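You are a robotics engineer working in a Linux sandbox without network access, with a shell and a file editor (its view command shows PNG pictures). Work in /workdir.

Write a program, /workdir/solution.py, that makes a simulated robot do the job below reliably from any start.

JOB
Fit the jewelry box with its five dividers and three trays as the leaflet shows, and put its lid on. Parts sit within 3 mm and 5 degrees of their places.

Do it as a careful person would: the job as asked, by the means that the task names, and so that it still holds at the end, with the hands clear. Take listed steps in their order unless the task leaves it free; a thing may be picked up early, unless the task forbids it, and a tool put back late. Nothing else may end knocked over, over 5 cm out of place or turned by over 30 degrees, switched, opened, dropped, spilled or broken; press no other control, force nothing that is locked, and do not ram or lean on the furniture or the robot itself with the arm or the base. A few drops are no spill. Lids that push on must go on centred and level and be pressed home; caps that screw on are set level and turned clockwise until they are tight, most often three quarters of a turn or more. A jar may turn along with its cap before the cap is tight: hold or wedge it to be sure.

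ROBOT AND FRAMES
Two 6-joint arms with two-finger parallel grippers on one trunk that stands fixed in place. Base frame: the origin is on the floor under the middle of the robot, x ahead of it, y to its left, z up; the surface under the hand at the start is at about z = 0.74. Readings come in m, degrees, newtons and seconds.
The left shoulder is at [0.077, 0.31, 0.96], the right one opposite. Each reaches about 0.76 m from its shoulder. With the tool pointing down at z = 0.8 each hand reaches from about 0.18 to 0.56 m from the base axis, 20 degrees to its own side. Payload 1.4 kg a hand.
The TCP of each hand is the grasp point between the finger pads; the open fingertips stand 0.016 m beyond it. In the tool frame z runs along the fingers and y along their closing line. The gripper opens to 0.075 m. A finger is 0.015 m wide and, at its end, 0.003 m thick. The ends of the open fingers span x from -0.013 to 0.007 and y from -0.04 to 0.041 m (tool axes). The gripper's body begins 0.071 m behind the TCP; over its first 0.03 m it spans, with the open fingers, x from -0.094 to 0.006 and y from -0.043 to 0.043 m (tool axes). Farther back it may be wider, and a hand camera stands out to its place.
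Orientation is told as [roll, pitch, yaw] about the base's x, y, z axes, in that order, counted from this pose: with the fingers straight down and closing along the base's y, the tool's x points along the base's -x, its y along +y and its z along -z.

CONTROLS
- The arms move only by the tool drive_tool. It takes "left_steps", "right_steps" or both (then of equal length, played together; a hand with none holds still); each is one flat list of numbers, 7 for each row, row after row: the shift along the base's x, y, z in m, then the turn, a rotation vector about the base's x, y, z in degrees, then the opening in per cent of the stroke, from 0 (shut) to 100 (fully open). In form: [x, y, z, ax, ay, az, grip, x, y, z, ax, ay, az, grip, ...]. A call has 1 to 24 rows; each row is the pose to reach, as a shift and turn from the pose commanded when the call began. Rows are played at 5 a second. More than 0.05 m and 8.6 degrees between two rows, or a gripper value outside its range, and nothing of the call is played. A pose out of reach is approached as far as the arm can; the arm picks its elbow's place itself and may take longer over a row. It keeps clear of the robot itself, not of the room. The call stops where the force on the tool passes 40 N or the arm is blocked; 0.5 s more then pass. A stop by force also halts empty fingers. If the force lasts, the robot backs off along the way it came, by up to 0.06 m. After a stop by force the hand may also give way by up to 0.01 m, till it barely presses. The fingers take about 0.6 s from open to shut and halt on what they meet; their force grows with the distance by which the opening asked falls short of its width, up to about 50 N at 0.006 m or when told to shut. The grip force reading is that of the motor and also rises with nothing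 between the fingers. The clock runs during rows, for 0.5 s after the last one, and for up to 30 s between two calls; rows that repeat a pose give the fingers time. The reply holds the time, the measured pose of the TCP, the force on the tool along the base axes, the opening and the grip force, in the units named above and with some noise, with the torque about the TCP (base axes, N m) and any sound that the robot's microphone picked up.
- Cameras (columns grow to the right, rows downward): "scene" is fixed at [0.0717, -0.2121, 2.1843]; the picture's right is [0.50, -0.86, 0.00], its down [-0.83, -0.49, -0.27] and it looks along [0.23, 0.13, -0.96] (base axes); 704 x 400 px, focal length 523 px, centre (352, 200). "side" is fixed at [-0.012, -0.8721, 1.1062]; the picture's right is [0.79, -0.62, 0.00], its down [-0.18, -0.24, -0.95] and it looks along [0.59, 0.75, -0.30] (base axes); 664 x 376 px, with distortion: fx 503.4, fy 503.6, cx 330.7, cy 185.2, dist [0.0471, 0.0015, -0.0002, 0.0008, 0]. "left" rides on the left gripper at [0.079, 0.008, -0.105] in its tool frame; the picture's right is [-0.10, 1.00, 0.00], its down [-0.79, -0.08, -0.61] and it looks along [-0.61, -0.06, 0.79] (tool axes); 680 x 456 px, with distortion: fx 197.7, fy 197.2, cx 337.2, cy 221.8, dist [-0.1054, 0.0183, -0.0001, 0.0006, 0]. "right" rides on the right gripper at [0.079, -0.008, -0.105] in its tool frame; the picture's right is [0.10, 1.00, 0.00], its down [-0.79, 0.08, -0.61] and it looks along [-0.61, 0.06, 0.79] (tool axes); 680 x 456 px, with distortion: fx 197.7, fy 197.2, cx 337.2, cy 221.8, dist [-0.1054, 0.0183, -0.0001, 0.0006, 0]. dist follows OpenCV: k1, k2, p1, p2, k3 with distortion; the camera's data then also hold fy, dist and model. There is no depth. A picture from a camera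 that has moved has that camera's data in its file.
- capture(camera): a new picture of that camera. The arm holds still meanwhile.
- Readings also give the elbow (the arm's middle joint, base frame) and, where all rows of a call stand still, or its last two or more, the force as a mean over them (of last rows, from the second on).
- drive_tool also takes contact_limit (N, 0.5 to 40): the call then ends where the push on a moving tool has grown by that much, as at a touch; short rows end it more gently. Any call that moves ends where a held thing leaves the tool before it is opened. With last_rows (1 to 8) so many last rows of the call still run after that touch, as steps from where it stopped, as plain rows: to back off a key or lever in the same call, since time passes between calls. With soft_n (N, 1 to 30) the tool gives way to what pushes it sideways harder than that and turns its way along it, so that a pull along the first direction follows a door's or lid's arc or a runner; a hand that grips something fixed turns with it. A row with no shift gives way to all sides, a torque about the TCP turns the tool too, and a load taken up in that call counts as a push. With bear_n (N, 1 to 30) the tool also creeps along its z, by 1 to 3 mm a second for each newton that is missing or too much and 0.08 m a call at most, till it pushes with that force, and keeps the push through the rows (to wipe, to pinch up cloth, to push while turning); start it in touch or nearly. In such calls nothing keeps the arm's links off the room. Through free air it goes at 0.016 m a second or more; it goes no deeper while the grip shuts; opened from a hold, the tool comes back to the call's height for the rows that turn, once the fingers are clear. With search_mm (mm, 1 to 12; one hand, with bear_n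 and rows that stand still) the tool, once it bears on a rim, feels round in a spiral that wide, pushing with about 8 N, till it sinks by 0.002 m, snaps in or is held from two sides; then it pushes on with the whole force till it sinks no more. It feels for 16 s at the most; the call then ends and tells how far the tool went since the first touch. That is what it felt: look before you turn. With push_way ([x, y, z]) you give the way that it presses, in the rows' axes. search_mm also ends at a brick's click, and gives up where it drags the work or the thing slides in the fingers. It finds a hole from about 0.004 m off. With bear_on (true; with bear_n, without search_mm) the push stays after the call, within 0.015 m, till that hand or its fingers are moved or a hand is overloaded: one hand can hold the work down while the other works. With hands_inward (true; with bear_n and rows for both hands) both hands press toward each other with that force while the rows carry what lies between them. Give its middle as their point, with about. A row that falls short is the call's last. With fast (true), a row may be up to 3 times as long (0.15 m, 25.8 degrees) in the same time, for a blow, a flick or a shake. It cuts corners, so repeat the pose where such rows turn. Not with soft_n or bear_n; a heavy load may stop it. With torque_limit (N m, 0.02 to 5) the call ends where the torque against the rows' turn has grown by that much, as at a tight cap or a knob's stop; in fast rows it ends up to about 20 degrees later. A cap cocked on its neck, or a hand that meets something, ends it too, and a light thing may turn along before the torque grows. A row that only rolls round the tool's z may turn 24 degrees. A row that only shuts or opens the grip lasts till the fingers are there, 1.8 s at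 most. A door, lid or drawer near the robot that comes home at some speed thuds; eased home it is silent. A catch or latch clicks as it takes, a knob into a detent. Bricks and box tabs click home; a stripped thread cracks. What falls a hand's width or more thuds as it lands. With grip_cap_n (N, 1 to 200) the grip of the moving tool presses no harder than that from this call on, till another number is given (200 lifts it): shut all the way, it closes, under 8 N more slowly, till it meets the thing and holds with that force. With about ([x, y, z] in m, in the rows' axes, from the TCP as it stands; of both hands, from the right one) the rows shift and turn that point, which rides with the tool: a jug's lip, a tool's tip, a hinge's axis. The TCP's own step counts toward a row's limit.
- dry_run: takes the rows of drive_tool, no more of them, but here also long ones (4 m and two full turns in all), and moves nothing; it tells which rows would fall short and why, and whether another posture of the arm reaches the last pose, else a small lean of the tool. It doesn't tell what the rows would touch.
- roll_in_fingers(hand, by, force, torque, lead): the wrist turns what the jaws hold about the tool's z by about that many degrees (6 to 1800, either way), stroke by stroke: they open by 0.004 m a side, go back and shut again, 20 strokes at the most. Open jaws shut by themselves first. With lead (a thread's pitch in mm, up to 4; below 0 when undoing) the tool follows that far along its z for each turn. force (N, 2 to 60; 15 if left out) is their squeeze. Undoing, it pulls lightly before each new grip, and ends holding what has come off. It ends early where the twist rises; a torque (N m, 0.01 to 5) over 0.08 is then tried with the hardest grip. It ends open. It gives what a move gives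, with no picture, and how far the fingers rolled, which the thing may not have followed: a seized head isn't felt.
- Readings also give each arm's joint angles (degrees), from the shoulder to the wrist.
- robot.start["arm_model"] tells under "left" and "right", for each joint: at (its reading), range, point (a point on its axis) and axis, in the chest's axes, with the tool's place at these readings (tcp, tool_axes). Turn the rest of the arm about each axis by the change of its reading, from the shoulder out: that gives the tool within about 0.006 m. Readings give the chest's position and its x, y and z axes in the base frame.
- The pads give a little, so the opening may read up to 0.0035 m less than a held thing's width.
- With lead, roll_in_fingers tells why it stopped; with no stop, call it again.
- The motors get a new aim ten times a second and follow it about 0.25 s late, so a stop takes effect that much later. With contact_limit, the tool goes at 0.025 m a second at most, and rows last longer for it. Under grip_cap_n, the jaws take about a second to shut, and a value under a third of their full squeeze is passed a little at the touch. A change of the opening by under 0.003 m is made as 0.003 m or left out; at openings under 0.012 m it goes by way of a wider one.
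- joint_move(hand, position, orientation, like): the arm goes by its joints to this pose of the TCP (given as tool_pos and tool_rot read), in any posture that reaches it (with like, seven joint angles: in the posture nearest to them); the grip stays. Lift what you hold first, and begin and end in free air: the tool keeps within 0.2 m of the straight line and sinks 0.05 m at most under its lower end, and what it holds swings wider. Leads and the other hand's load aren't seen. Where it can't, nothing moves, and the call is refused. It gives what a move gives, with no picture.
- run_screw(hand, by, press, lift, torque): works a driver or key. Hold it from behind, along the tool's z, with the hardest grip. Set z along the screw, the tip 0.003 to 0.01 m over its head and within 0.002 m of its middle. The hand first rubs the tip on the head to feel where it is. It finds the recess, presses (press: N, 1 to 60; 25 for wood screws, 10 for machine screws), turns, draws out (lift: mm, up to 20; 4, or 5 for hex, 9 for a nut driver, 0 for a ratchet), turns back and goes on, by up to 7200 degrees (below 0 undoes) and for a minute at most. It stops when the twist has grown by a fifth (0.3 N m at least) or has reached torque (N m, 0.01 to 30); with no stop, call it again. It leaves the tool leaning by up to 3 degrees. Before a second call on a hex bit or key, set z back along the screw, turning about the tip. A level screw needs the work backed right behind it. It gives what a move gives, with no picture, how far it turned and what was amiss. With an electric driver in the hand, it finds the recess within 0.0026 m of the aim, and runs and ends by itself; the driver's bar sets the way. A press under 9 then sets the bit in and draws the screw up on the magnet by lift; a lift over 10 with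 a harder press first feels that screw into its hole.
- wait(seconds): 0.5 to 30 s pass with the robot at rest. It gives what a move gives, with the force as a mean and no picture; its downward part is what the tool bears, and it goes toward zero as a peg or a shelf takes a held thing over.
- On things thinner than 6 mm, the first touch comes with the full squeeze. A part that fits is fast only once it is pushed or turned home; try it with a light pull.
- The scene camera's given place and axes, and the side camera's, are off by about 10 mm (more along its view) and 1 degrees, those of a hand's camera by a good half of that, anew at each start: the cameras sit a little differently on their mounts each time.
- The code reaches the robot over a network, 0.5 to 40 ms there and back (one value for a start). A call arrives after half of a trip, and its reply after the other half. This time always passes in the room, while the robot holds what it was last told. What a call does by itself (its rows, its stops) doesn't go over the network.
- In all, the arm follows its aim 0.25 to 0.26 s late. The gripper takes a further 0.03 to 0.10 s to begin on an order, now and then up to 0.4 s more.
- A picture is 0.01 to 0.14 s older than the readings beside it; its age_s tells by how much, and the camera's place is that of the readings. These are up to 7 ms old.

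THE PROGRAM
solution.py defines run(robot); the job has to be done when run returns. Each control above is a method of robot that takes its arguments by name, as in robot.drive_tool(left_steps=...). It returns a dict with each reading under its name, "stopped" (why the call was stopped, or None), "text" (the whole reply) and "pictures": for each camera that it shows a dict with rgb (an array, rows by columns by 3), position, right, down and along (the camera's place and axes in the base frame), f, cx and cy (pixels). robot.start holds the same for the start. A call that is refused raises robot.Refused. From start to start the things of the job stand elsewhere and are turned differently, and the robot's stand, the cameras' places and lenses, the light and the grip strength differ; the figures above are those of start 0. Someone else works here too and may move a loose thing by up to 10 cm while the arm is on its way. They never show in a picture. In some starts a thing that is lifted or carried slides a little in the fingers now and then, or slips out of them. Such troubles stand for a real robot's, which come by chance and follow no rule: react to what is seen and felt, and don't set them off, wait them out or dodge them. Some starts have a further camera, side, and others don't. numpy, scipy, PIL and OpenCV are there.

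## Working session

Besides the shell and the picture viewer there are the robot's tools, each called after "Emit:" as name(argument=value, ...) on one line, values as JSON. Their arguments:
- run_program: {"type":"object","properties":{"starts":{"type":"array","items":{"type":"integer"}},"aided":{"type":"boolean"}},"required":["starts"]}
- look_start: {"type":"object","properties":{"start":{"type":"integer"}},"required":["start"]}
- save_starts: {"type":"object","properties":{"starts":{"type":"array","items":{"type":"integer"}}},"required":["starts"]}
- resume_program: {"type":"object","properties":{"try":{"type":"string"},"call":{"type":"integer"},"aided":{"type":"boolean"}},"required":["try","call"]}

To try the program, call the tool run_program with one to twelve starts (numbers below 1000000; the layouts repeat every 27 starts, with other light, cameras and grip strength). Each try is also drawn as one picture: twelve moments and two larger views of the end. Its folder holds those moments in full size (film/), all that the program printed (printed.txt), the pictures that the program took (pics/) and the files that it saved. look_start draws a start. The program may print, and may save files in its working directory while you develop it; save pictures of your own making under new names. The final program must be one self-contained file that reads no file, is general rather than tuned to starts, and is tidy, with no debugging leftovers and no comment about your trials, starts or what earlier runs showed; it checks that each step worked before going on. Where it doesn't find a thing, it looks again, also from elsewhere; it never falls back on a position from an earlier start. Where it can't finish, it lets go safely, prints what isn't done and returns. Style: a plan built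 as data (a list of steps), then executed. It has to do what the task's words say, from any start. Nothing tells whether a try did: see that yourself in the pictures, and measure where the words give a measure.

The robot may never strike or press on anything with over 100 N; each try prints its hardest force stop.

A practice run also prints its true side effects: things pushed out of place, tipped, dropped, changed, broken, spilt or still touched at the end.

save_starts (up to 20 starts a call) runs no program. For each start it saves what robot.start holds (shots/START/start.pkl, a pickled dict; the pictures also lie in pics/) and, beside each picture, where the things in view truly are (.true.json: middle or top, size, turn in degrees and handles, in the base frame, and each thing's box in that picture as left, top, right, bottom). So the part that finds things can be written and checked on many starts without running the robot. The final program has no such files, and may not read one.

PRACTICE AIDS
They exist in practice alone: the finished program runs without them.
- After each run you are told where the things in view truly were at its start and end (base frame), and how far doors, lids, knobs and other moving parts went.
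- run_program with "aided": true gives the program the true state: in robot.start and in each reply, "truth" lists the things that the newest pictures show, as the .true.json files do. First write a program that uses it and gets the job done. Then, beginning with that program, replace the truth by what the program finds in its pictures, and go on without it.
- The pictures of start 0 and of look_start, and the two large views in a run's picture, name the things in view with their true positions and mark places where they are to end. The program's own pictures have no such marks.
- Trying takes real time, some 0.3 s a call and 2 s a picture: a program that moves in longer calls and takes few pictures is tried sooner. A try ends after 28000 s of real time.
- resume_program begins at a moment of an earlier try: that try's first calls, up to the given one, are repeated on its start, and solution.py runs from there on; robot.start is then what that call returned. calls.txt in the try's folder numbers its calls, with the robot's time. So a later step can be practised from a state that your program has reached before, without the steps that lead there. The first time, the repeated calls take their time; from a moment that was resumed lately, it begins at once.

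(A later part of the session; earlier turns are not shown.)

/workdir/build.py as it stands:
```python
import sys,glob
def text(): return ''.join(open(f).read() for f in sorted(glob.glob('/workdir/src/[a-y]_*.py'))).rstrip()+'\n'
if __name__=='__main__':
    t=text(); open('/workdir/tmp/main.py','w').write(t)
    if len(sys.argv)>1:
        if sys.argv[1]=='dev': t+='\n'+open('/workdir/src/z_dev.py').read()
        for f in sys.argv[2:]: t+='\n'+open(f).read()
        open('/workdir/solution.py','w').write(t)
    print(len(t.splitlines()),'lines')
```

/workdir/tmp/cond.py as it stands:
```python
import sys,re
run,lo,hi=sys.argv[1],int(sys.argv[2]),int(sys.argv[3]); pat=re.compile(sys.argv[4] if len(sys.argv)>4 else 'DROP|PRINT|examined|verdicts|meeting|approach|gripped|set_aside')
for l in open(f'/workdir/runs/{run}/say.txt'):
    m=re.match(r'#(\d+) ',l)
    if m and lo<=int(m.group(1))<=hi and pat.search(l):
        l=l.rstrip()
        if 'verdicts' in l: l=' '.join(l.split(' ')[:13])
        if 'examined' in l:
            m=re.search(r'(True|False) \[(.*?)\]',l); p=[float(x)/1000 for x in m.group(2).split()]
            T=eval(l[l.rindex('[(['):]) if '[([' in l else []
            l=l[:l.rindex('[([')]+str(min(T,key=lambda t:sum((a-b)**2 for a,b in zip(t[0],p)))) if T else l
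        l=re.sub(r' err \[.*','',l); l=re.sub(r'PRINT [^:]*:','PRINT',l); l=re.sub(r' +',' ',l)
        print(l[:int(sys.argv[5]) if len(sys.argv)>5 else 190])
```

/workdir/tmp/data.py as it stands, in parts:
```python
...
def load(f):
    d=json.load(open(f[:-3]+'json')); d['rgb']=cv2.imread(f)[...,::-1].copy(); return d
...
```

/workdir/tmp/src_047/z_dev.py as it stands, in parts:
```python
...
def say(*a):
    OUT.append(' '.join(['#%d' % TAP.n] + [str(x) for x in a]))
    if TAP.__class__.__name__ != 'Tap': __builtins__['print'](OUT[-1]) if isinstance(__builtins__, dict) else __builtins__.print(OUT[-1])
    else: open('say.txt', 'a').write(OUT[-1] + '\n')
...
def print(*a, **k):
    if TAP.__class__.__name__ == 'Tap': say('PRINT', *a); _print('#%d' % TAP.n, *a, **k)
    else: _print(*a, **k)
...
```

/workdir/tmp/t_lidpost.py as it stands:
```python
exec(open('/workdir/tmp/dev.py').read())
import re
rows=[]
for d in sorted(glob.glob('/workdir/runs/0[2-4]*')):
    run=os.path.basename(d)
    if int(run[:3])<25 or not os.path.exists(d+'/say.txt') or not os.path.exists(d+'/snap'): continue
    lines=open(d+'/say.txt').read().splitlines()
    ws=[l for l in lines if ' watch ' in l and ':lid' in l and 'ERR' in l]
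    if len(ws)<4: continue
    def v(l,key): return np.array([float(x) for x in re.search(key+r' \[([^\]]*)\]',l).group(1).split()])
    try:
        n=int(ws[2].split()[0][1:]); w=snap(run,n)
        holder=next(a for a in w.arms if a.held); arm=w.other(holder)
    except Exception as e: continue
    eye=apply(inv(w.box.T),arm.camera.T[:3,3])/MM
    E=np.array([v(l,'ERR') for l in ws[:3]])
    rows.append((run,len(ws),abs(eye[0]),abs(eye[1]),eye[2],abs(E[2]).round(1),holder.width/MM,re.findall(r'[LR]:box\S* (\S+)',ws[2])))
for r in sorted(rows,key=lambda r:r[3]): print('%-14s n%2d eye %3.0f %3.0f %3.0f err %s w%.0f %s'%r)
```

```bash
cd /workdir; python tmp/t_lidpost.py | grep ^047 | cut -c1-100; python tmp/cond.py 047_start220 395 620 '.' 210 | cut -c1-210 | head -70
```

```text
047_start227   n 6 eye 260   5 202 err [0.1 0.  0.1] w14 ['0.97/94/s0']
047_start228   n 6 eye 295   9 203 err [0.2 0.2 1.1] w14 ['0.89/103/s0']
047_start221   n 9 eye 260  13 205 err [1.7 0.1 0.7] w14 ['0.99/94/s0']
047_start214   n 6 eye 202  86 214 err [0.8 0.9 0.2] w14 ['0.97/144/s0']
047_start223   n 6 eye 232 124 200 err [0.3 0.5 1.2] w60 ['0.99/154/s0']
047_start215   n15 eye 227 193 199 err [1.1 0.5 1. ] w14 ['0.98/155/s0']
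047_start225   n 6 eye 228 198 205 err [0.1 0.3 0.8] w14 ['0.98/155/s0']
047_start222   n 6 eye 225 202 200 err [0.  0.1 0.8] w14 ['0.99/156/s0']
047_start220   n 6 eye 218 203 204 err [0.1 0.  0.7] w14 ['0.98/154/s0']
047_start216   n 6 eye 256 223 198 err [0.6 0.4 0.6] w14 ['0.99/154/s0']
047_start226   n 6 eye 244 239 201 err [0.4 0.3 0.9] w60 ['0.92/201/s0']
047_start218   n15 eye 292 248 201 err [2.6 1.2 1.7] w14 ['0.99/153/s0']
#396 look L:short 1.00/63/s1 L:rack 0.97/311/s1
#399 look L:short 1.00/67/s1 L:rack 0.99/341/s0
#410 look L:short 0.99/69/s0 L:rack 0.98/285/s0
#411 gripped w 5.2 miss [ 0.1 -1.5 0.6 0. -0. -0. ]
#415 look L:short 1.00/29/s0
#415 hold [ 0.1 0.1 -0.4 0.3 -0.1 -0.1] w 5.2
#417 look R:box 0.92/414/s1
#422 watch L:short 0.95/31/s0 L:box 0.96/505/s1 R:box 0.89/405/s0 R:short 0.97/54/s0 rel [ 0.3 -3.6 75.5 -1.2 0.4 0.6] ERR [-0.3 -0.1 0.3]
#433 watch L:short 0.97/30/s0 L:box 0.95/488/s2 R:box 0.89/362/s0 R:short 0.94/99/s0 rel [ 1.3 0.5 63.1 0.2 -0.3 -0.1] ERR [-0.8 0.4 -0.1]
#440 watch L:short 0.96/27/s0 L:box 0.93/472/s0 R:box 0.90/354/s0 R:short 0.97/107/s0 rel [ 1. -0.4 57.4 -0.2 -0. -0.2] ERR [-0.3 0.7 0.2]
#446 lower True 6 0.4,-0.3,55.9|-0.1 f0.8 ; -0.7,-0.2,53.6|-0.0 f0.4 ; 0.0,-0.1,51.8|0.0 f0.5 ; -0.3,0.2,50.7|-0.0 f0.3 ; -0.3,0.3,49.4|0.0 f0.8 ; 0.2,0.3,48.2|-0.1 f-0.8 F [ 0.2 -0.3 -0.7]
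#449 watch L:short?- L:box 0.92/470/s0 R:box 0.88/350/s0 R:short 0.95/101/s0 rel [ 0.4 -0.4 48.1 0.1 -0.1 -0.2] ERR [-0.7 -0.3 -0.1]
#459 lower True 6 0.2,0.5,31.3|0.0 f0.2 ; -0.2,0.4,30.7|0.0 f0.0 ; 0.1,0.1,29.5|0.0 f0.5 ; 0.4,0.1,28.1|0.0 f0.7 ; 0.5,-0.0,26.4|0.0 f0.3 ; 0.4,0.2,25.5|0.0 f0.6 F [0.1 0.3 0.7]
#467 lower True 6 0.6,0.3,18.2|-0.1 f-0.4 ; -0.1,-0.1,15.7|0.0 f0.4 ; -0.2,-0.2,15.3|0.0 f1.0 ; 0.0,-0.0,13.1|0.0 f1.0 ; -0.4,-0.4,12.0|0.0 f0.9 ; -0.7,-0.1,10.4|0.1 f1.1 F [-1.2 -0.2 1.2]
#472 lower False 4 0.3,-0.2,4.5|0.0 f2.7 ; 0.3,-0.1,3.8|-0.1 f7.1 F [-2.1 0.5 7.2]
#475 watch L:short?- L:box 0.90/450/s0 R:box 0.86/397/s0 R:short?- rel [ 0.1 0.3 4.4 -0.2 0.1 0. ] ERR [0. 0.7 4.2]
#475 wiggle
#476 lower True 0 F [ 3.6 -1.5 9.1]
#476 lower True 0 F [ 3.6 -1.5 9.1]
#476 lower False 0 F [ 3.6 -1.5 9.1]
#479 watch L:short?- L:box 0.91/452/s0 R:box 0.84/398/s0 R:short?- rel [-0.1 0.2 4.5 -0.1 -0.2 -0. ] ERR [-0.2 0.6 4.3]
#480 wiggle
#481 lower True 0 F [ 0.6 -0.6 0.4]
#481 lower True 0 F [ 0.6 -0.6 0.4]
#484 lower False 3 0.0,-0.0,5.6|-0.1 f0.9 ; -0.0,0.2,4.9|-0.0 f5.0 F [ 1.6 -1.3 5.1]
#487 watch L:short?- L:box 0.90/451/s1 R:box 0.84/401/s0 R:short?- rel [ 0.1 -0.3 4.5 0. -0.1 -0.1] ERR [-0.1 0. 4.3]
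#487 wiggle
#488 lower True 0 F [ 3. -2.3 6.5]
#488 lower True 0 F [ 3. -2.3 6.5]
#488 lower False 0 F [ 3. -2.3 6.5]
#491 watch L:short?- L:box 0.90/452/s0 R:box 0.83/398/s0 R:short?- rel [ 0.1 -0.1 4.4 -0.1 0.2 -0. ] ERR [0. 0.2 4.2]
#492 wiggle
#493 lower True 0 F [ 1.3 -0.9 -0.8]
#493 lower True 0 F [ 1.3 -0.9 -0.8]
#499 lower False 4 -0.3,-0.1,4.2|-0.0 f2.7 ; -0.1,-0.2,3.9|-0.0 f6.0 F [-0.7 1. 6.1]
#502 watch L:short?- L:box 0.92/449/s0 R:box 0.84/400/s0 R:short?- rel [-0. -0.2 4.2 -0. -0.3 0.2] ERR [-0.2 0.2 4. ]
#502 wiggle
#503 lower True 0 F [-0.3 0. 4.9]
#503 lower True 0 F [-0.3 0. 4.9]
#503 lower False 0 F [-0.3 0. 4.9]
#506 watch L:short?- L:box 0.92/447/s0 R:box 0.85/397/s0 R:short?- rel [ 0.1 0.1 4.5 -0.4 -0.2 0.3] ERR [-0. 0.5 4.3]
#507 wiggle
#508 lower True 0 F [ 1. -1.1 0.8]
#508 lower True 0 F [ 1. -1.1 0.8]
#512 lower False 4 0.6,-0.0,4.6|0.2 f1.3 ; 1.1,-0.3,4.3|0.0 f4.3 F [-0.5 0.3 4.4]
#515 watch L:short?- L:box 0.91/452/s2 R:box 0.86/402/s1 R:short?- rel [-0. 0.3 4.5 -0.1 -0.1 0.2] ERR [-0.1 0.6 4.3]
#515 wiggle
#516 lower True 0 F [-1.5 0.2 3.2]
#516 lower True 0 F [-1.5 0.2 3.2]
#517 lower False 1 -0.4,0.4,4.2|-0.2 f5.4 F [-1.1 0.4 5.5]
#520 watch L:short?- L:box 0.91/448/s0 R:box 0.84/400/s0 R:short?- rel [-0. 0.4 4.2 -0. -0.4 -0.2] ERR [ 0. -0.2 4. ]
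#521 wiggle
#522 PRINT the short does not go down
#527 survey box(363,45,-102) rack(524,292,-94) board(516,-286,90) red(437,-415,166) green(297,-126,151) blue(435,-287,90) lid(605,-245,82)
#527 ==== put_in ('short', -45, 0, 90) t=549 real=861
#529 look L:short 1.00/29/s2
#529 hold [ 1.1 0.5 1.6 0.2 -0.2 -0. ] w 5.2
#532 look R:box 0.97/523/s1
#537 watch L:short 0.98/28/s0 L:box 0.96/508/s0 R:box 0.95/472/s0 R:short 0.86/67/s2 rel [ 0. -3.7 75.4 -0.8 -0.3 -0.2] ERR [-0.8 0.5 0.2]
#548 watch L:short 0.95/32/s0 L:box 0.94/491/s0 R:box 0.95/410/s0 R:short 0.96/109/s0 rel [-0.5 -0.2 61.9 -0.1 0.1 0.1] ERR [-0.6 0.9 0.7]
#554 watch L:short 0.97/31/s0 L:box 0.94/492/s1 R:box 0.95/406/s0 R:short 0.98/115/s0 rel [-0.1 0.6 56.8 0. 0.1 0. ] ERR [0. 0.7 0.6]
#560 lower True 6 -0.1,-0.1,55.8|0.0 f0.3 ; -0.2,-0.1,54.5|0.0 f0.6 ; 0.0,0.2,53.3|0.0 f1.0 ; -0.1,0.4,52.3|0.0 f1.0 ; 0.2,0.0,51.0|0.0 f0.5 ; 0.5,-0.5,48.9|-0.1 f0.6 F [-0.9 1.2 0.6]
#563 watch L:short 0.96/27/s0 L:box 0.93/473/s0 R:box 0.95/403/s1 R:short 0.98/100/s0 rel [ 0.4 -0.2 48.8 -0. 0.1 -0. ] ERR [-0.7 0.8 0.6]
#572 lower True 5 -0.1,-0.1,31.6|0.1 f-0.5 ; 0.5,0.3,30.6|-0.0 f1.0 ; 0.7,-0.0,29.6|-0.0 f0.3 ; 0.1,-0.0,27.9|-0.0 f0.7 ; -0.0,-0.1,25.3|0.1 f0.1 F [-1.5 0.5 0.1]
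#580 lower True 6 0.2,0.6,19.0|-0.0 f1.7 ; -1.2,1.1,16.8|-0.0 f1.2 ; -0.5,0.6,14.7|-0.1 f2.0 ; 0.1,-0.0,13.0|-0.1 f0.7 ; -0.2,-0.2,12.0|-0.1 f1.1 ; -0.6,-0.3,11.0|-0.0 f1.3 F [-1.1 0. 1.3]
#588 lower False 7 -0.0,-0.5,-0.0|-0.0 f3.9 ; 0.4,-0.6,-0.0|-0.1 f10.5 F [ 2.1 -1.4 10.5]
#591 watch L:short?- L:box 0.91/449/s0 R:box 0.94/383/s0 R:short?- rel [-0. -0.5 0.4 -0.1 0.1 -0.2] ERR [-0.1 0.6 0.2]
#597 watch R:box 0.95/521/s0 L:box 0.95/497/s1 L:short 1.00/71/s0 R:short?- rel [-0.1 -0.6 0.3 -0.1 -0. -0.3] ERR [-0.2 0.6 0.1]
#597 truth [('long ', 0.4, 20.6, 22.0, 0), ('long ', 0.6, -20.4, 22.0, 0), ('short', 45.1, 0.2, 22.0, 0), ('short', 0.0, 0.0, 22.0, 0), ('short', -44.9, -1.1, 22.0, 0)]
#597 ==== put_in ('red', -59.5, 0, 0, (3, 0)) t=617 real=963
```

```bash
cd /workdir && for r in 215 218; do n=$(grep "==== put_in ('lid'" runs/047_start$r/say.txt | tail -1 | cut -d' ' -f1 | tr -d '#'); python tmp/cond.py 047_start$r $((n+25)) 1100 'watch|lower|hold' 260 | sed 's/[LR]:\(lid\|box\) //g' | cut -c1-230; echo; done
```

```text
#738 watch 0.91/238/s0 0.98/282/s0 0.95/298/s6 rel [ 7. 5.7 20.6 2.5 -0.1 -1.9] ERR [-0.1 -1.3 1.6]
#746 watch 0.84/258/s0 0.87/216/s0 0.97/269/s2 rel [ 1.4 -1.4 14.7 -0. -0.3 0.3] ERR [ 1.2 -0.5 0.7]
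#753 watch 0.87/258/s0 0.98/155/s0 0.98/336/s1 rel [ 0.1 -0.7 7. -0. 0.2 0.3] ERR [ 1.1 -0.5 1. ]
#761 lower False 8 -0.8,-1.6,5.8|0.4 f-0.3 ; -0.4,-0.6,3.8|0.3 f-1.3 ; -1.0,0.1,3.5|0.2 f2.6 ; -1.4,-0.8,3.6|0.2 f2.6 ; -1.2,-0.3,3.6|-0.0 f3.4 ; -1.3,-0.3,3.8|-0.0 f3.5 ; -1.2,-0.4,3.8|-0.0 f4.5 F [-0.3 -0.9 2.9]
#764 watch 0.86/254/s0 0.99/154/s0 0.95/232/s0 rel [-1.5 -0.6 3.9 0.1 0.5 0. ] ERR [-0.2 -1.4 0.9]
#773 watch 0.86/261/s0 0.95/180/s0 0.99/251/s0 rel [ 2.5 -0.4 12.1 -0.2 -0.5 -0.1] ERR [-0.6 -0.9 1.1]
#780 watch 0.85/256/s0 0.98/156/s0 0.98/327/s2 rel [ 0.5 0.6 9.3 -0. -0.1 -0.1] ERR [-0.2 -1.5 0.3]
#785 lower False 5 7.4,2.5,12.7|0.3 f0.0 ; 5.5,4.3,11.1|0.2 f1.7 F [ 0.1 0.7 -1. ]
#792 lower False 7 -5.0,-4.7,12.7|0.6 f4.5 ; -3.2,-3.3,4.0|0.5 f6.8 ; -2.9,-2.3,3.7|0.3 f2.3 ; -2.5,-1.5,3.5|0.2 f5.2 ; -2.3,-1.2,3.6|0.2 f3.7 ; -1.9,-0.3,3.7|0.1 f6.3 ; -2.0,-0.3,4.0|0.1 f4.6 F [2.5 2. 1.9]
#795 watch 0.92/256/s6 0.97/154/s0 0.98/279/s0 rel [-2.6 -0.9 3.5 0. 1.6 0.4] ERR [-0.2 -0.6 0.5]
#805 watch 0.90/256/s1 0.86/214/s0 0.95/265/s1 rel [ 2.5 -1.1 14. -0.4 -0.4 0.1] ERR [ 0.4 -1.3 1. ]
#811 watch 0.90/256/s1 0.99/156/s0 0.97/331/s1 rel [-0.1 0.3 8.7 -0. 0.1 0.3] ERR [-0.7 -1.8 0.7]
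#821 lower False 10 -0.1,1.9,5.0|-0.0 f2.5 ; -0.4,1.6,4.7|-0.0 f2.0 ; -0.5,2.2,3.7|-0.1 f8.1 ; -1.3,1.9,3.8|-0.0 f3.3 ; -0.8,3.2,4.1|-0.2 f2.9 ; -1.0,2.6,4.1|-0.2 f2.9 ; -1.6,1.6,4.2|0.0 f6.0 F [1.1 1.2 4.8]
#824 watch 0.90/256/s4 0.98/154/s0 0.97/262/s3 rel [-1.1 3.1 4.6 1.1 0.3 -0.2] ERR [-0.4 -1.1 0.6]
#834 watch 0.89/256/s2 0.98/162/s0 0.99/250/s3 rel [ 0.7 -1.9 10.7 -0. -0.1 0.2] ERR [ 0.5 -0.9 0.7]
#839 watch 0.89/255/s1 0.99/155/s0 0.98/331/s2 rel [-0.2 -1.3 9.4 0.1 0.1 0.2] ERR [ 0.8 -1.2 0.4]
#850 lower True 2 -5.3,-4.4,7.4|-0.3 f3.3 ; -3.3,-1.8,-0.4|-0.6 f5.9 F [-0.5 -2.2 4. ]
#853 watch 0.94/250/s13 0.99/335/s3 0.99/152/s1 rel [-0.2 -0.1 0.4 0.4 0. -0.2] ERR [-0.2 -0.3 0.4]
#853 lower False 0 F 0
#856 watch 0.94/212/s6 0.99/305/s0 0.99/164/s0 rel [-0.1 -0.2 0.4 0.3 0. -0.1] ERR [-0.1 -0.3 0.4]
#863 watch 0.97/368/s0 0.99/156/s0 0.97/299/s6 0.99/85/s2 rel [-0.7 -0.6 0.8 0.3 0.2 -0.2] ERR [-0.6 -0.7 0.8]

#801 watch 0.93/144/s0 0.94/218/s0 0.99/293/s2 rel [-0.4 1.8 24.3 -0.8 -0.4 0.5] ERR [-3.4 2.6 2.3]
#808 watch 0.92/144/s0 0.90/216/s0 0.99/295/s1 rel [ 0.8 0.9 13.6 0.1 -0.3 -0.3] ERR [-3. 2.5 1.6]
#817 watch 0.92/143/s0 0.99/153/s0 0.99/281/s1 rel [ 0.4 0.7 8.7 0.1 -0.2 -0.1] ERR [-2.6 1.2 1.7]
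#823 lower False 6 1.0,0.2,7.2|0.2 f1.7 ; 0.6,0.5,5.9|0.3 f3.0 ; 0.4,0.3,5.8|0.2 f5.8 ; 0.3,0.2,6.0|0.2 f5.0 ; 1.0,1.0,6.1|0.0 f5.4 ; 0.9,1.0,6.2|0.0 f2.9 F [1.7 1.4 0.1]
#826 watch 0.90/143/s0 0.98/153/s0 0.99/306/s0 rel [ 0.7 0.8 6.2 0.2 -0.1 0.1] ERR [-2.3 1.3 2.2]
#837 watch 0.91/142/s0 0.90/208/s0 0.99/285/s0 rel [-0.4 0.1 13.8 -0.2 -0. 0.2] ERR [-2.2 1.5 1.8]
#842 watch 0.91/143/s0 0.99/154/s0 0.99/234/s1 rel [ 0.1 -0.8 7.7 -0.2 0. -0.2] ERR [-2.5 1.7 1.7]
#846 lower False 4 6.6,1.3,11.6|0.1 f0.9 ; 6.4,1.2,11.3|0.2 f2.1 F [ 2.6 1.9 -0.4]
#854 lower False 8 -3.0,-0.5,7.6|-0.7 f4.3 ; -3.1,-0.6,7.2|-0.4 f2.4 ; -3.0,-0.9,6.5|-0.1 f4.9 ; -3.2,-0.9,6.7|0.1 f0.6 ; -3.0,-1.1,6.4|0.2 f5.3 ; -2.9,-1.0,6.4|0.2 f3.7 ; -2.8,-1.1,6.6|0.1 f4.1 F [0.2 1.7 2.1]
#857 watch 0.92/143/s1 0.97/153/s0 1.00/309/s1 rel [-3.1 -1.8 7.3 -0.3 0.6 0.2] ERR [-2.2 2.2 2.3]
#866 watch 0.92/144/s1 0.88/214/s0 0.99/291/s0 rel [ 1.1 -0.2 12.6 -0.1 -0.1 -0. ] ERR [-2.6 2.5 1.6]
#873 watch 0.92/144/s0 0.99/153/s0 0.99/242/s0 rel [ 0.5 0.4 8.4 -0. -0.1 -0. ] ERR [-2.3 1.9 1.4]
#882 lower False 9 0.9,0.2,5.8|-0.0 f4.5 ; 0.3,-0.1,5.7|0.1 f2.1 ; 0.5,-0.2,5.7|-0.0 f3.8 ; 0.2,-0.6,5.6|0.1 f3.7 ; 0.2,-0.6,5.6|0.1 f3.6 ; -0.3,-0.3,5.7|-0.0 f1.6 ; 0.8,0.7,5.3|-0.2 f10.1 F [1.6 2.4 8.4]
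#885 watch 0.90/142/s1 0.98/153/s0 0.98/256/s1 rel [ 1.2 0.8 5.8 0. -0.5 -0.3] ERR [-2.7 2.5 1.8]
#894 watch 0.92/144/s0 0.88/216/s0 0.99/291/s1 rel [ 1. -1.2 12.1 -0.1 -0.2 -0.2] ERR [-2.5 2.5 2.1]
#900 watch 0.94/143/s0 0.99/154/s0 0.99/235/s0 rel [ 0.8 -0.4 8.8 0.1 -0.1 0.2] ERR [-2.8 2.2 1.8]
#904 lower False 4 6.3,1.9,11.7|0.4 f0.3 ; 5.8,2.3,11.4|0.1 f2.0 F [ 0.7 0.9 -0.1]
#915 lower False 11 -3.1,0.9,3.5|-0.4 f4.3 ; -3.3,0.7,3.4|-0.3 f4.3 ; -2.9,0.7,3.4|-0.3 f-0.5 ; -2.9,0.4,2.6|-0.2 f4.6 ; -2.4,0.1,3.1|0.0 f-1.6 ; -2.4,-0.1,2.8|-0.1 f2.3 ; -2.0,-0.5,1.5|0.2 f4.5 F [2.6 3.7 2.5]
#918 watch 0.96/143/s1 0.97/153/s0 0.98/219/s0 rel [-1.8 1.5 1.9 -0. 0.1 -0. ] ERR [-2.8 1.7 1.9]
#918 lower False 0 F 0
#921 watch 0.94/143/s0 0.97/153/s0 0.98/219/s0 rel [-2. 1.8 2. 0. 0.1 -0.1] ERR [-2.9 2. 2. ]
#928 watch 0.98/153/s0 0.96/342/s1 0.96/341/s1 0.97/89/s3 rel [ 0.3 -0.7 0.9 -0.1 -0. 0.1] ERR [-0.7 -0.5 0.9]
```

```bash
cd /workdir && cat src/e_arm.py; grep -n "def lid_shape" -A14 src/b_shapes.py; grep -n "def box_shape" -A26 src/b_shapes.py
```

```text
# ---------------------------------------------------------------- the arms

STROKE = 0.075
STEERING = np.array([0.35] * 5 + [0.7])     # the share of a miss that one step makes up; more makes soft joints hunt
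ARMS_APART = 0.055
GRIPPER_BALLS = MM * np.array([(-44, 0, -190, 45), (-44, 0, -130, 50), (-50, 0, -85, 62), (-5, 0, -85, 50),
                               (40, 0, -120, 30), (82, 0, -112, 32), (-15, 0, -40, 42), (-3, 0, 0, 22)])


class Trouble(Exception):
    """A step did not work out."""


def arm_balls(hand, T):
    """Balls (x, y, z, radius) that enclose an arm whose tool is at T."""
    q = joints_for(hand, T)[0]
    shoulder = shift(0.06, 0.3 * SIDE[hand], 0.96) @ turn("z", -SIDE[hand] * q[0]) @ shift(x=0.02) @ turn("y", q[1])
    forearm = shoulder @ shift(z=UPPER_ARM) @ turn("y", q[2])
    centres = apply(forearm, np.linspace([-0.03, 0, 0], FOREARM, 6))
    return np.r_[np.c_[centres, np.full(6, 0.05)], np.c_[apply(T, GRIPPER_BALLS[:, :3]), GRIPPER_BALLS[:, 3]]]


def ball_gap(a, b):
    return (np.linalg.norm(a[:, None, :3] - b[:, :3], axis=2) - a[:, None, 3] - b[:, 3]).min()


def trunk_gap(T):
    """How far a gripper at T keeps ahead of the robot's trunk, or above it."""
    x, _, z = apply(T, GRIPPER_BALLS[:, :3]).T - GRIPPER_BALLS[:, 3]
    return np.maximum(x - 0.15, z - 0.93).min()


def line(A, B, step, swing=4):
    """Poses on the straight way from A to B."""
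    way = between(A, B)
    count = int(max(np.linalg.norm(way[:3]) / step, np.linalg.norm(way[3:]) / (swing * DEG))) + 1
    return [moved(A, way * k / count) for k in range(1, count + 1)]


class Arm:
    """One arm. Poses are true ones; `read` and `aim` are those of its motors."""

    def __init__(self, robot, hand, belief):
        self.robot, self.hand, self.belief = robot, hand, belief
        self.read = self.aim = self.reading(robot.start)
        self.width = self.opening = robot.start[f"{hand}_gripper_width"]
        self.error = Frame(pose(self.read[:3, 3]))
        self.tool = Frame(pose(R=self.read[:3, :3]), self.error)
        self.camera = Frame(parent=self.tool)
        self.forces = [np.zeros(3)]     # the readings of force since the last glide through free air
        self.held = self.grasp = self.view = self.white = None
        belief.reset(self.error, spread(5, 5, 3, 2.2, 2.2, 3))

    def reading(self, reply):
        R = Rotation.from_euler("xyz", reply[f"{self.hand}_tool_rot"], degrees=True).as_matrix()
        return pose(reply[f"{self.hand}_tool_pos"], R @ DOWN[:3, :3])

    def follow(self, reply):
        """Take in new readings; the error of the pose changes with the way that the arm has gone."""
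        read, self.width = self.reading(reply), reply[f"{self.hand}_gripper_width"]
        step = between(self.read, read)
        way = np.linalg.norm(step[:3]) / 0.2 + np.linalg.norm(step[3:]) / (80 * DEG)
        self.error.local = pose(self.error.local[:3, 3] + step[:3], self.error.local[:3, :3])
        self.read, self.tool.local = read, pose(R=read[:3, :3])
        self.stray(np.sqrt(min(way, 2.5) + 0.005))

    def stray(self, amount):
        """Allow for a change of the error of the pose; the play of the wrist makes much of it."""
        self.belief.loosen(self.error, amount * spread(2.4, 2.4, 2.3, 0.5, 0.5, 0.5))
        self.belief.loosen(self.error, amount * spread(0, 0, 0, 0.7, 0.7, 0), self.tool.T @ shift(z=-0.15))

    def as_read(self, T):
        return pose(T[:3, 3] - self.error.local[:3, 3] + self.read[:3, 3], self.error.local[:3, :3].T @ T[:3, :3])

    def margin(self, *poses):
        """How far the worst of some poses is from the limits of reach, in degrees."""
        return min(min(joints_for(self.hand, T)[1], trunk_gap(T) / MM) for T in map(self.as_read, poses))

    def outward(self, T):
        """The level way from the shoulder to a pose."""
        return unit((T[:3, 3] - [0.06, 0.3 * SIDE[self.hand], 0]) * [1, 1, 0])

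    def balls(self, T):
        return arm_balls(self.hand, self.as_read(T))

    def lowest(self, T):
        """The height of the lowest point of the gripper and of what it holds, with the tool at T."""
        points = np.array([(0, -self.width / 2, 0.017), (0, self.width / 2, 0.017), (0.1, 0, -0.092)])
        if self.held:
            points = np.r_[points, apply(self.held.local, self.held.shape.corners)]
        return apply(T, points)[:, 2].min()

    def setting(self, T):
        """The tool pose that sets the held part down at T, or just over T if the fingers reach below the part."""
        P = T @ inv(self.held.local)
        return shift(z=apply(T, self.held.shape.corners)[:, 2].min() - self.lowest(P)) @ P

    def has_dropped(self):
        return self.held is not None and self.width < max(self.grasp.width - 3.6 * MM, 0.6 * MM)

    def lag(self):
        return self.aim[:3, 3] - self.read[:3, 3]

    def play(self, aims, **options):
        """Drive through poses of the motors."""
        aims = [P for A, B in zip([self.aim] + aims, aims) for P in line(A, B, 0.048, 8.3)]
        for first in range(0, len(aims), 24):
            part = aims[first:first + 24]
            rows = [[*between(self.aim, T) / np.repeat([1, DEG], 3), 100 * min(self.opening / STROKE, 1)] for T in part]
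            reply = self.robot.drive_tool(**{f"{self.hand}_steps": [float(v) for v in np.ravel(rows)]}, **options)
            self.follow(reply)
            self.aim = part[-1]
            self.forces.append(np.array(reply[f"{self.hand}_force"]))
            if reply["stopped"] or "out of reach" in reply["text"]:
                self.aim = self.read
                raise Trouble(f"the {self.hand} arm stopped: {reply['stopped'] or 'out of reach'}")

    def set_opening(self, opening, **options):
        self.opening = opening
        self.play([self.aim] * 3, **options)

    def sweep(self, T, floor):
        """Poses of the motors on the way to T by the joints, kept as high as its ends or as a floor."""
        start, end = (joints_for(self.hand, P)[0] for P in (self.aim, self.as_read(T)))
        fine = [tool_at(self.hand, q) for q in np.linspace(start, end, 12)]
        steps = np.array([between(a, b) for a, b in zip(fine, fine[1:])]).reshape(-1, 2, 3)
        rows = 11 * (np.linalg.norm(steps, axis=2) / [0.04, 0.13]).max()
        times = np.linspace(0, 1, int((1.9 if self.held else 1.35) * rows) + 3)[1:]
        times = times - 0.3 * np.sin(2 * np.pi * times) / (2 * np.pi)
        poses = [tool_at(self.hand, start + t * (end - start)) for t in times]
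        floor = min(floor, self.lowest(self.aim), self.lowest(poses[-1]))
        return [within_limits(self.hand, shift(z=max(0, floor - self.lowest(P))) @ P) for P in poses]

    def glide(self, T, step=0.008):
        """Go straight to T through free air."""
        self.play(line(self.aim, self.as_read(T), step))
        del self.forces[:-1]

    def draw(self, way, step):
        """Shift the aim, keeping the corrections that it holds."""
        self.play(line(self.aim, pose(way) @ self.aim, step))

    def carry(self, A, B, step):
        """Move the aim as from pose A to pose B, keeping the corrections that it holds."""
        self.play(line(self.aim, moved(self.aim, between(A, B)), step))

    def push(self, way):
        """How hard the tool pushes along a way, beyond what it read in free air."""
        return (np.median(self.forces[:5], axis=0) - self.forces[-1]) @ way

    def lower(self, T, way=-UP, step=1.5 * MM, limit=3.0, patience=0):
        """Feed the tool along a way till it is level with T, steering toward T; False if it is held up first.

        Joints that keep moving one way follow small corrections best, so the feed is steady. Once the
        tool pushes with the limit, it only steers, for as many steps as its patience lasts.
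        """
        for _ in range(60):
            miss = between(self.tool.T, T)
            ahead, excess = miss[:3] @ way, self.push(way) - limit
            patience -= excess > 0
            if ahead < 0.5 * MM or patience < 0:
                break
            miss[:3] -= ahead * way
            feed = min(step, max(ahead, 1.5 * MM)) if excess <= 0 else -min(excess, 3) * 0.3 * MM
            self.play([moved(self.aim, STEERING * miss + np.r_[feed * way, 0, 0, 0])])
        return ahead < 0.5 * MM

    def wiggle(self, size, turns=2):
        """Let the aim circle round where it is, rocking a little."""
        phases = np.linspace(0, 2 * np.pi * turns, 10 * turns + 1)[1:]
        sizes = size * np.minimum(1, np.minimum(phases, phases[-1] - phases) / 1.8)
        self.play([moved(self.aim, s * np.array([np.cos(a), np.sin(a), 0, 0, 0, 7 * np.sin(1.5 * a)]))
                   for a, s in zip(phases, sizes)])


114:def lid_shape():
115-    return Shape([(both(88), both(58), (0, 5), "maple"), (both(100), both(70), (5, 12.8), "maple"),
116-                  (both(30), both(7), (12.9, 34), "walnut")]).with_edges(3, (0, 1, 4.6))
117-
118-
119-BOARD = both(140), both(160), (0, 9), "board"
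120-RACK_SLOTS = {"short": (-120, -72, -24), "long": (24, 72)}
121-
122-
123-def rack_shape():
124-    posts = [((x - 5.7, x + 5.7), (y + 4.3 * s, y + 11.6 * s), (9, 18.5), "maple")
125-             for x in both(34.5) for slots in RACK_SLOTS.values() for y in slots for s in (-1, 1)]
126-    return Shape([BOARD] + posts).with_edges(5, 0.4)
127-
128-
91:def box_shape():
92-    wall = (BOX_FLOOR, BOX_RIM)
93-    blocks = [(both(100), both(70), (0, BOX_FLOOR), "bottom")]
94-    for s in (-1, 1):
95-        blocks += [((92.1 * s, 100 * s), both(70), wall, "walnut"), (both(92.1), (62.1 * s, 70 * s), wall, "walnut")]
96-        blocks += [(x, (59.1 * s, 62.1 * s), wall, "walnut") for x in spans(89.1, SHORT_GROOVES, SLOT)]
97-        blocks += [((89.1 * s, 92.1 * s), y, wall, "walnut") for y in spans(62.1, LONG_GROOVES, SLOT)]
98-    return Shape(blocks).with_edges(3, 0.4)
99-
100-
101-def divider_shape(length, slots, back, teeth):
102-    blocks = [(both(length / 2), both(3), back, "maple")]
103-    return Shape(blocks + [(x, both(3), teeth, "maple") for x in spans(length / 2, slots, SLOT)]).with_edges(2, 0.4)
104-
105-
106-def tray_shape(lining):
107-    wall = (3.3, TRAY_HEIGHT)
108-    blocks = [(both(29), both(58), (0, 3.3), lining), (both(25), both(3), wall, "cherry")]
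109-    for s in (-1, 1):
110-        blocks += [((25 * s, 29 * s), both(58), wall, "cherry"), (both(25), (54 * s, 58 * s), wall, "cherry")]
111-    return Shape(blocks).with_edges(2, 0.6)
112-
113-
114-def lid_shape():
115-    return Shape([(both(88), both(58), (0, 5), "maple"), (both(100), both(70), (5, 12.8), "maple"),
116-                  (both(30), both(7), (12.9, 34), "walnut")]).with_edges(3, (0, 1, 4.6))
117-
```

```bash
cd /workdir && cat tmp/x_drop.py; cat > tmp/t_moves.py <<'E'
import pickle,glob,os,numpy as np,re
tot=0
for d in sorted(glob.glob('/workdir/runs/0[2-4]*')):
    if not os.path.exists(d+'/log.pkl') or not os.path.exists(d+'/say.txt'): continue
    try: L=pickle.load(open(d+'/log.pkl','rb'))
    except Exception: continue
    if len(L)<500: continue
    steps=[(int(l.split()[0][1:]),l.split()[3]) for l in open(d+'/say.txt') if '==== put_in' in l]
    last={}; near={}; seen=False; tcp=[]
    for i,(nm,k,r) in enumerate(L):
        if 'left_tool_pos' in r: tcp=[np.array(r['left_tool_pos']),np.array(r['right_tool_pos'])]
        for key,c in last.items():
            if any(np.linalg.norm(p[:2]-c[:2])<0.13 and p[2]<c[2]+0.055 for p in tcp): near[key]=True
        t=r.get('truth') or []
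        t=t['things'] if isinstance(t,dict) else t
        if t: seen=True
        for x in t:
            if 'divider' in x['name'] and 'board' not in x['name']: continue
            key=x['name']; c=np.array(x['centre'])
            if key in last and np.linalg.norm(c-last[key])>0.02 and not near.get(key) and abs(c[2]-last[key][2])<0.012 and c[2]<0.78:
                st=[s for n,s in steps if n<=i]
                print(os.path.basename(d),'#%d t=%.0f'%(i+1,r.get('time_s',0)),key,'%.0f mm'%(1000*np.linalg.norm(c-last[key])),'step',len(st),st[-1:] )
            if key not in last or np.linalg.norm(c-last[key])>0.001: near[key]=False
            last[key]=c
    tot+=seen
print(tot,'runs')
E
python tmp/t_moves.py
```

```text
DROP = {'long': 0.25, 'short': 0.25, 'red': 0.35, 'green': 0.35, 'blue': 0.35, 'lid': 0.5}
_seat = Worker.seat; DROPPED = set(); RNG = np.random.default_rng()
def seat(s, arm, place, drift):
    t = arm.held
    if t.kind.name in DROP and t not in DROPPED and RNG.random() < DROP[t.kind.name]:
        DROPPED.add(t)
        goal = s.box.T @ shift(z=hover_height(t.kind)) @ place @ inv(t.local)
        aims = arm.sweep(goal, s.clear_height())
        k = int(RNG.uniform(0.0, 1.0) ** 2 * len(aims))
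        if s.clearance(arm, aims) < ARMS_APART: s.park(s.other(arm))
        if k: arm.play(aims[:k])
        P = arm.tool.T @ turn('x', RNG.uniform(-12, 12)) @ turn('y', RNG.uniform(-10, 10))
        if arm.margin(P) > 1: arm.glide(P)
        say('DROP', t.kind.name, k, 'of', len(aims), 'at', t.T[:3, 3] / MM)
        arm.set_opening(min(arm.width + 0.012, STROKE)); arm.draw(0.03 * UP - 0.02 * arm.outward(arm.tool.T), 0.02); arm.set_opening(0)
        raise Trouble('dropped on purpose')
    DROPPED.add(t)
    return _seat(s, arm, place, drift)
Worker.seat = seat
020_start10 #66 t=107 jewelry box 158 mm step 0 []
020_start13 #29 t=59 jewelry box 77 mm step 0 []
020_start25 #28 t=62 jewelry box 183 mm step 0 []
020_start25 #535 t=484 red-lined tray 95 mm step 7 ["('red',"]
020_start4 #31 t=65 jewelry box 126 mm step 0 []
021_start1 #34 t=70 jewelry box 133 mm step 0 []
021_start13 #35 t=70 jewelry box 78 mm step 0 []
021_start15 #14 t=55 jewelry box 56 mm step 0 []
021_start15 #39 t=106 jewelry box 143 mm step 0 []
021_start25 #34 t=74 jewelry box 180 mm step 0 []
022_start66 #39 t=76 jewelry box 79 mm step 0 []
022_start77 #33 t=68 jewelry box 108 mm step 0 []
022_start80 #34 t=69 jewelry box 113 mm step 0 []
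025_start110 #76 t=105 jewelry box 151 mm step 0 []
029_start110 #76 t=115 jewelry box 151 mm step 0 []
030_start112 #37 t=73 jewelry box 130 mm step 0 []
030_start115 #36 t=69 jewelry box 188 mm step 0 []
031_start113 #18 t=61 jewelry box 69 mm step 0 []
031_start115 #17 t=56 jewelry box 57 mm step 0 []
031_start116 #36 t=73 jewelry box 147 mm step 0 []
031_start118 #33 t=78 jewelry box 82 mm step 0 []
032_start119 #33 t=74 jewelry box 95 mm step 0 []
032_start120 #39 t=81 jewelry box 112 mm step 0 []
032_start121 #35 t=81 jewelry box 79 mm step 0 []
032_start122 #14 t=56 jewelry box 65 mm step 0 []
034_start131 #34 t=65 jewelry box 89 mm step 0 []
034_start132 #34 t=66 jewelry box 78 mm step 0 []
034_start133 #35 t=70 jewelry box 178 mm step 0 []
034_start134 #1024 t=1124 jewelry box lid 45 mm step 13 ["('lid',"]
034_start134 #1025 t=1125 jewelry box lid 39 mm step 13 ["('lid',"]
034_start136 #35 t=65 jewelry box 125 mm step 0 []
034_start137 #76 t=116 jewelry box 171 mm step 0 []
034_start140 #34 t=66 jewelry box 90 mm step 0 []
034_start142 #36 t=71 jewelry box 187 mm step 0 []
037_start143 #35 t=80 jewelry box 148 mm step 0 []
037_start144 #33 t=71 jewelry box 92 mm step 0 []
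037_start145 #31 t=76 jewelry box 83 mm step 0 []
037_start147 #37 t=80 jewelry box 116 mm step 0 []
037_start148 #35 t=84 jewelry box 82 mm step 0 []
037_start149 #761 t=769 jewelry box lid 28 mm step 9 ["('lid',"]
037_start152 #77 t=134 jewelry box 121 mm step 0 []
038_start156 #32 t=68 jewelry box 121 mm step 0 []
038_start158 #15 t=48 jewelry box 87 mm step 0 []
038_start159 #34 t=68 jewelry box 105 mm step 0 []
038_start162 #35 t=68 jewelry box 80 mm step 0 []
038_start164 #72 t=106 jewelry box 151 mm step 0 []
038_start166 #35 t=71 jewelry box 129 mm step 0 []
039_start168 #37 t=71 jewelry box 94 mm step 0 []
039_start170 #17 t=51 jewelry box 79 mm step 0 []
039_start170 #40 t=96 jewelry box 109 mm step 0 []
039_start171 #35 t=77 jewelry box 96 mm step 0 []
039_start175 #37 t=72 jewelry box 61 mm step 0 []
039_start177 #15 t=50 jewelry box 46 mm step 0 []
039_start177 #16 t=51 jewelry box 35 mm step 0 []
039_start177 #40 t=100 jewelry box 183 mm step 0 []
039_start177 #41 t=103 jewelry box 90 mm step 0 []
042_start179 #78 t=119 jewelry box 116 mm step 0 []
042_start181 #37 t=72 jewelry box 114 mm step 0 []
042_start182 #37 t=73 jewelry box 73 mm step 0 []
042_start185 #34 t=69 jewelry box 89 mm step 0 []
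042_start190 #33 t=67 jewelry box 133 mm step 0 []
044_start192 #18 t=54 jewelry box 79 mm step 0 []
044_start193 #35 t=75 jewelry box 124 mm step 0 []
044_start196 #33 t=68 jewelry box 185 mm step 0 []
044_start212 #34 t=70 jewelry box 98 mm step 0 []
044_start224 #35 t=70 jewelry box 143 mm step 0 []
044_start244 #33 t=65 jewelry box 124 mm step 0 []
046_start200 #31 t=73 jewelry box 96 mm step 0 []
046_start201 #37 t=80 jewelry box 109 mm step 0 []
046_start206 #77 t=124 jewelry box 136 mm step 0 []
046_start210 #34 t=71 jewelry box 143 mm step 0 []
046_start213 #37 t=79 jewelry box 96 mm step 0 []
047_start216 #38 t=71 jewelry box 78 mm step 0 []
047_start218 #74 t=115 jewelry box 182 mm step 0 []
047_start220 #39 t=80 jewelry box 132 mm step 0 []
047_start220 #758 t=783 blue-lined tray 66 mm step 9 ["('blue',"]
047_start223 #36 t=77 jewelry box 187 mm step 0 []
047_start226 #31 t=71 jewelry box 84 mm step 0 []
047_start227 #32 t=78 jewelry box 93 mm step 0 []
149 runs
```

```bash
cd /workdir && python build.py dev tmp/x_drop.py && rm -rf runs/02*/pics runs/03[0-4]*/pics
```

```text
2164 lines
```

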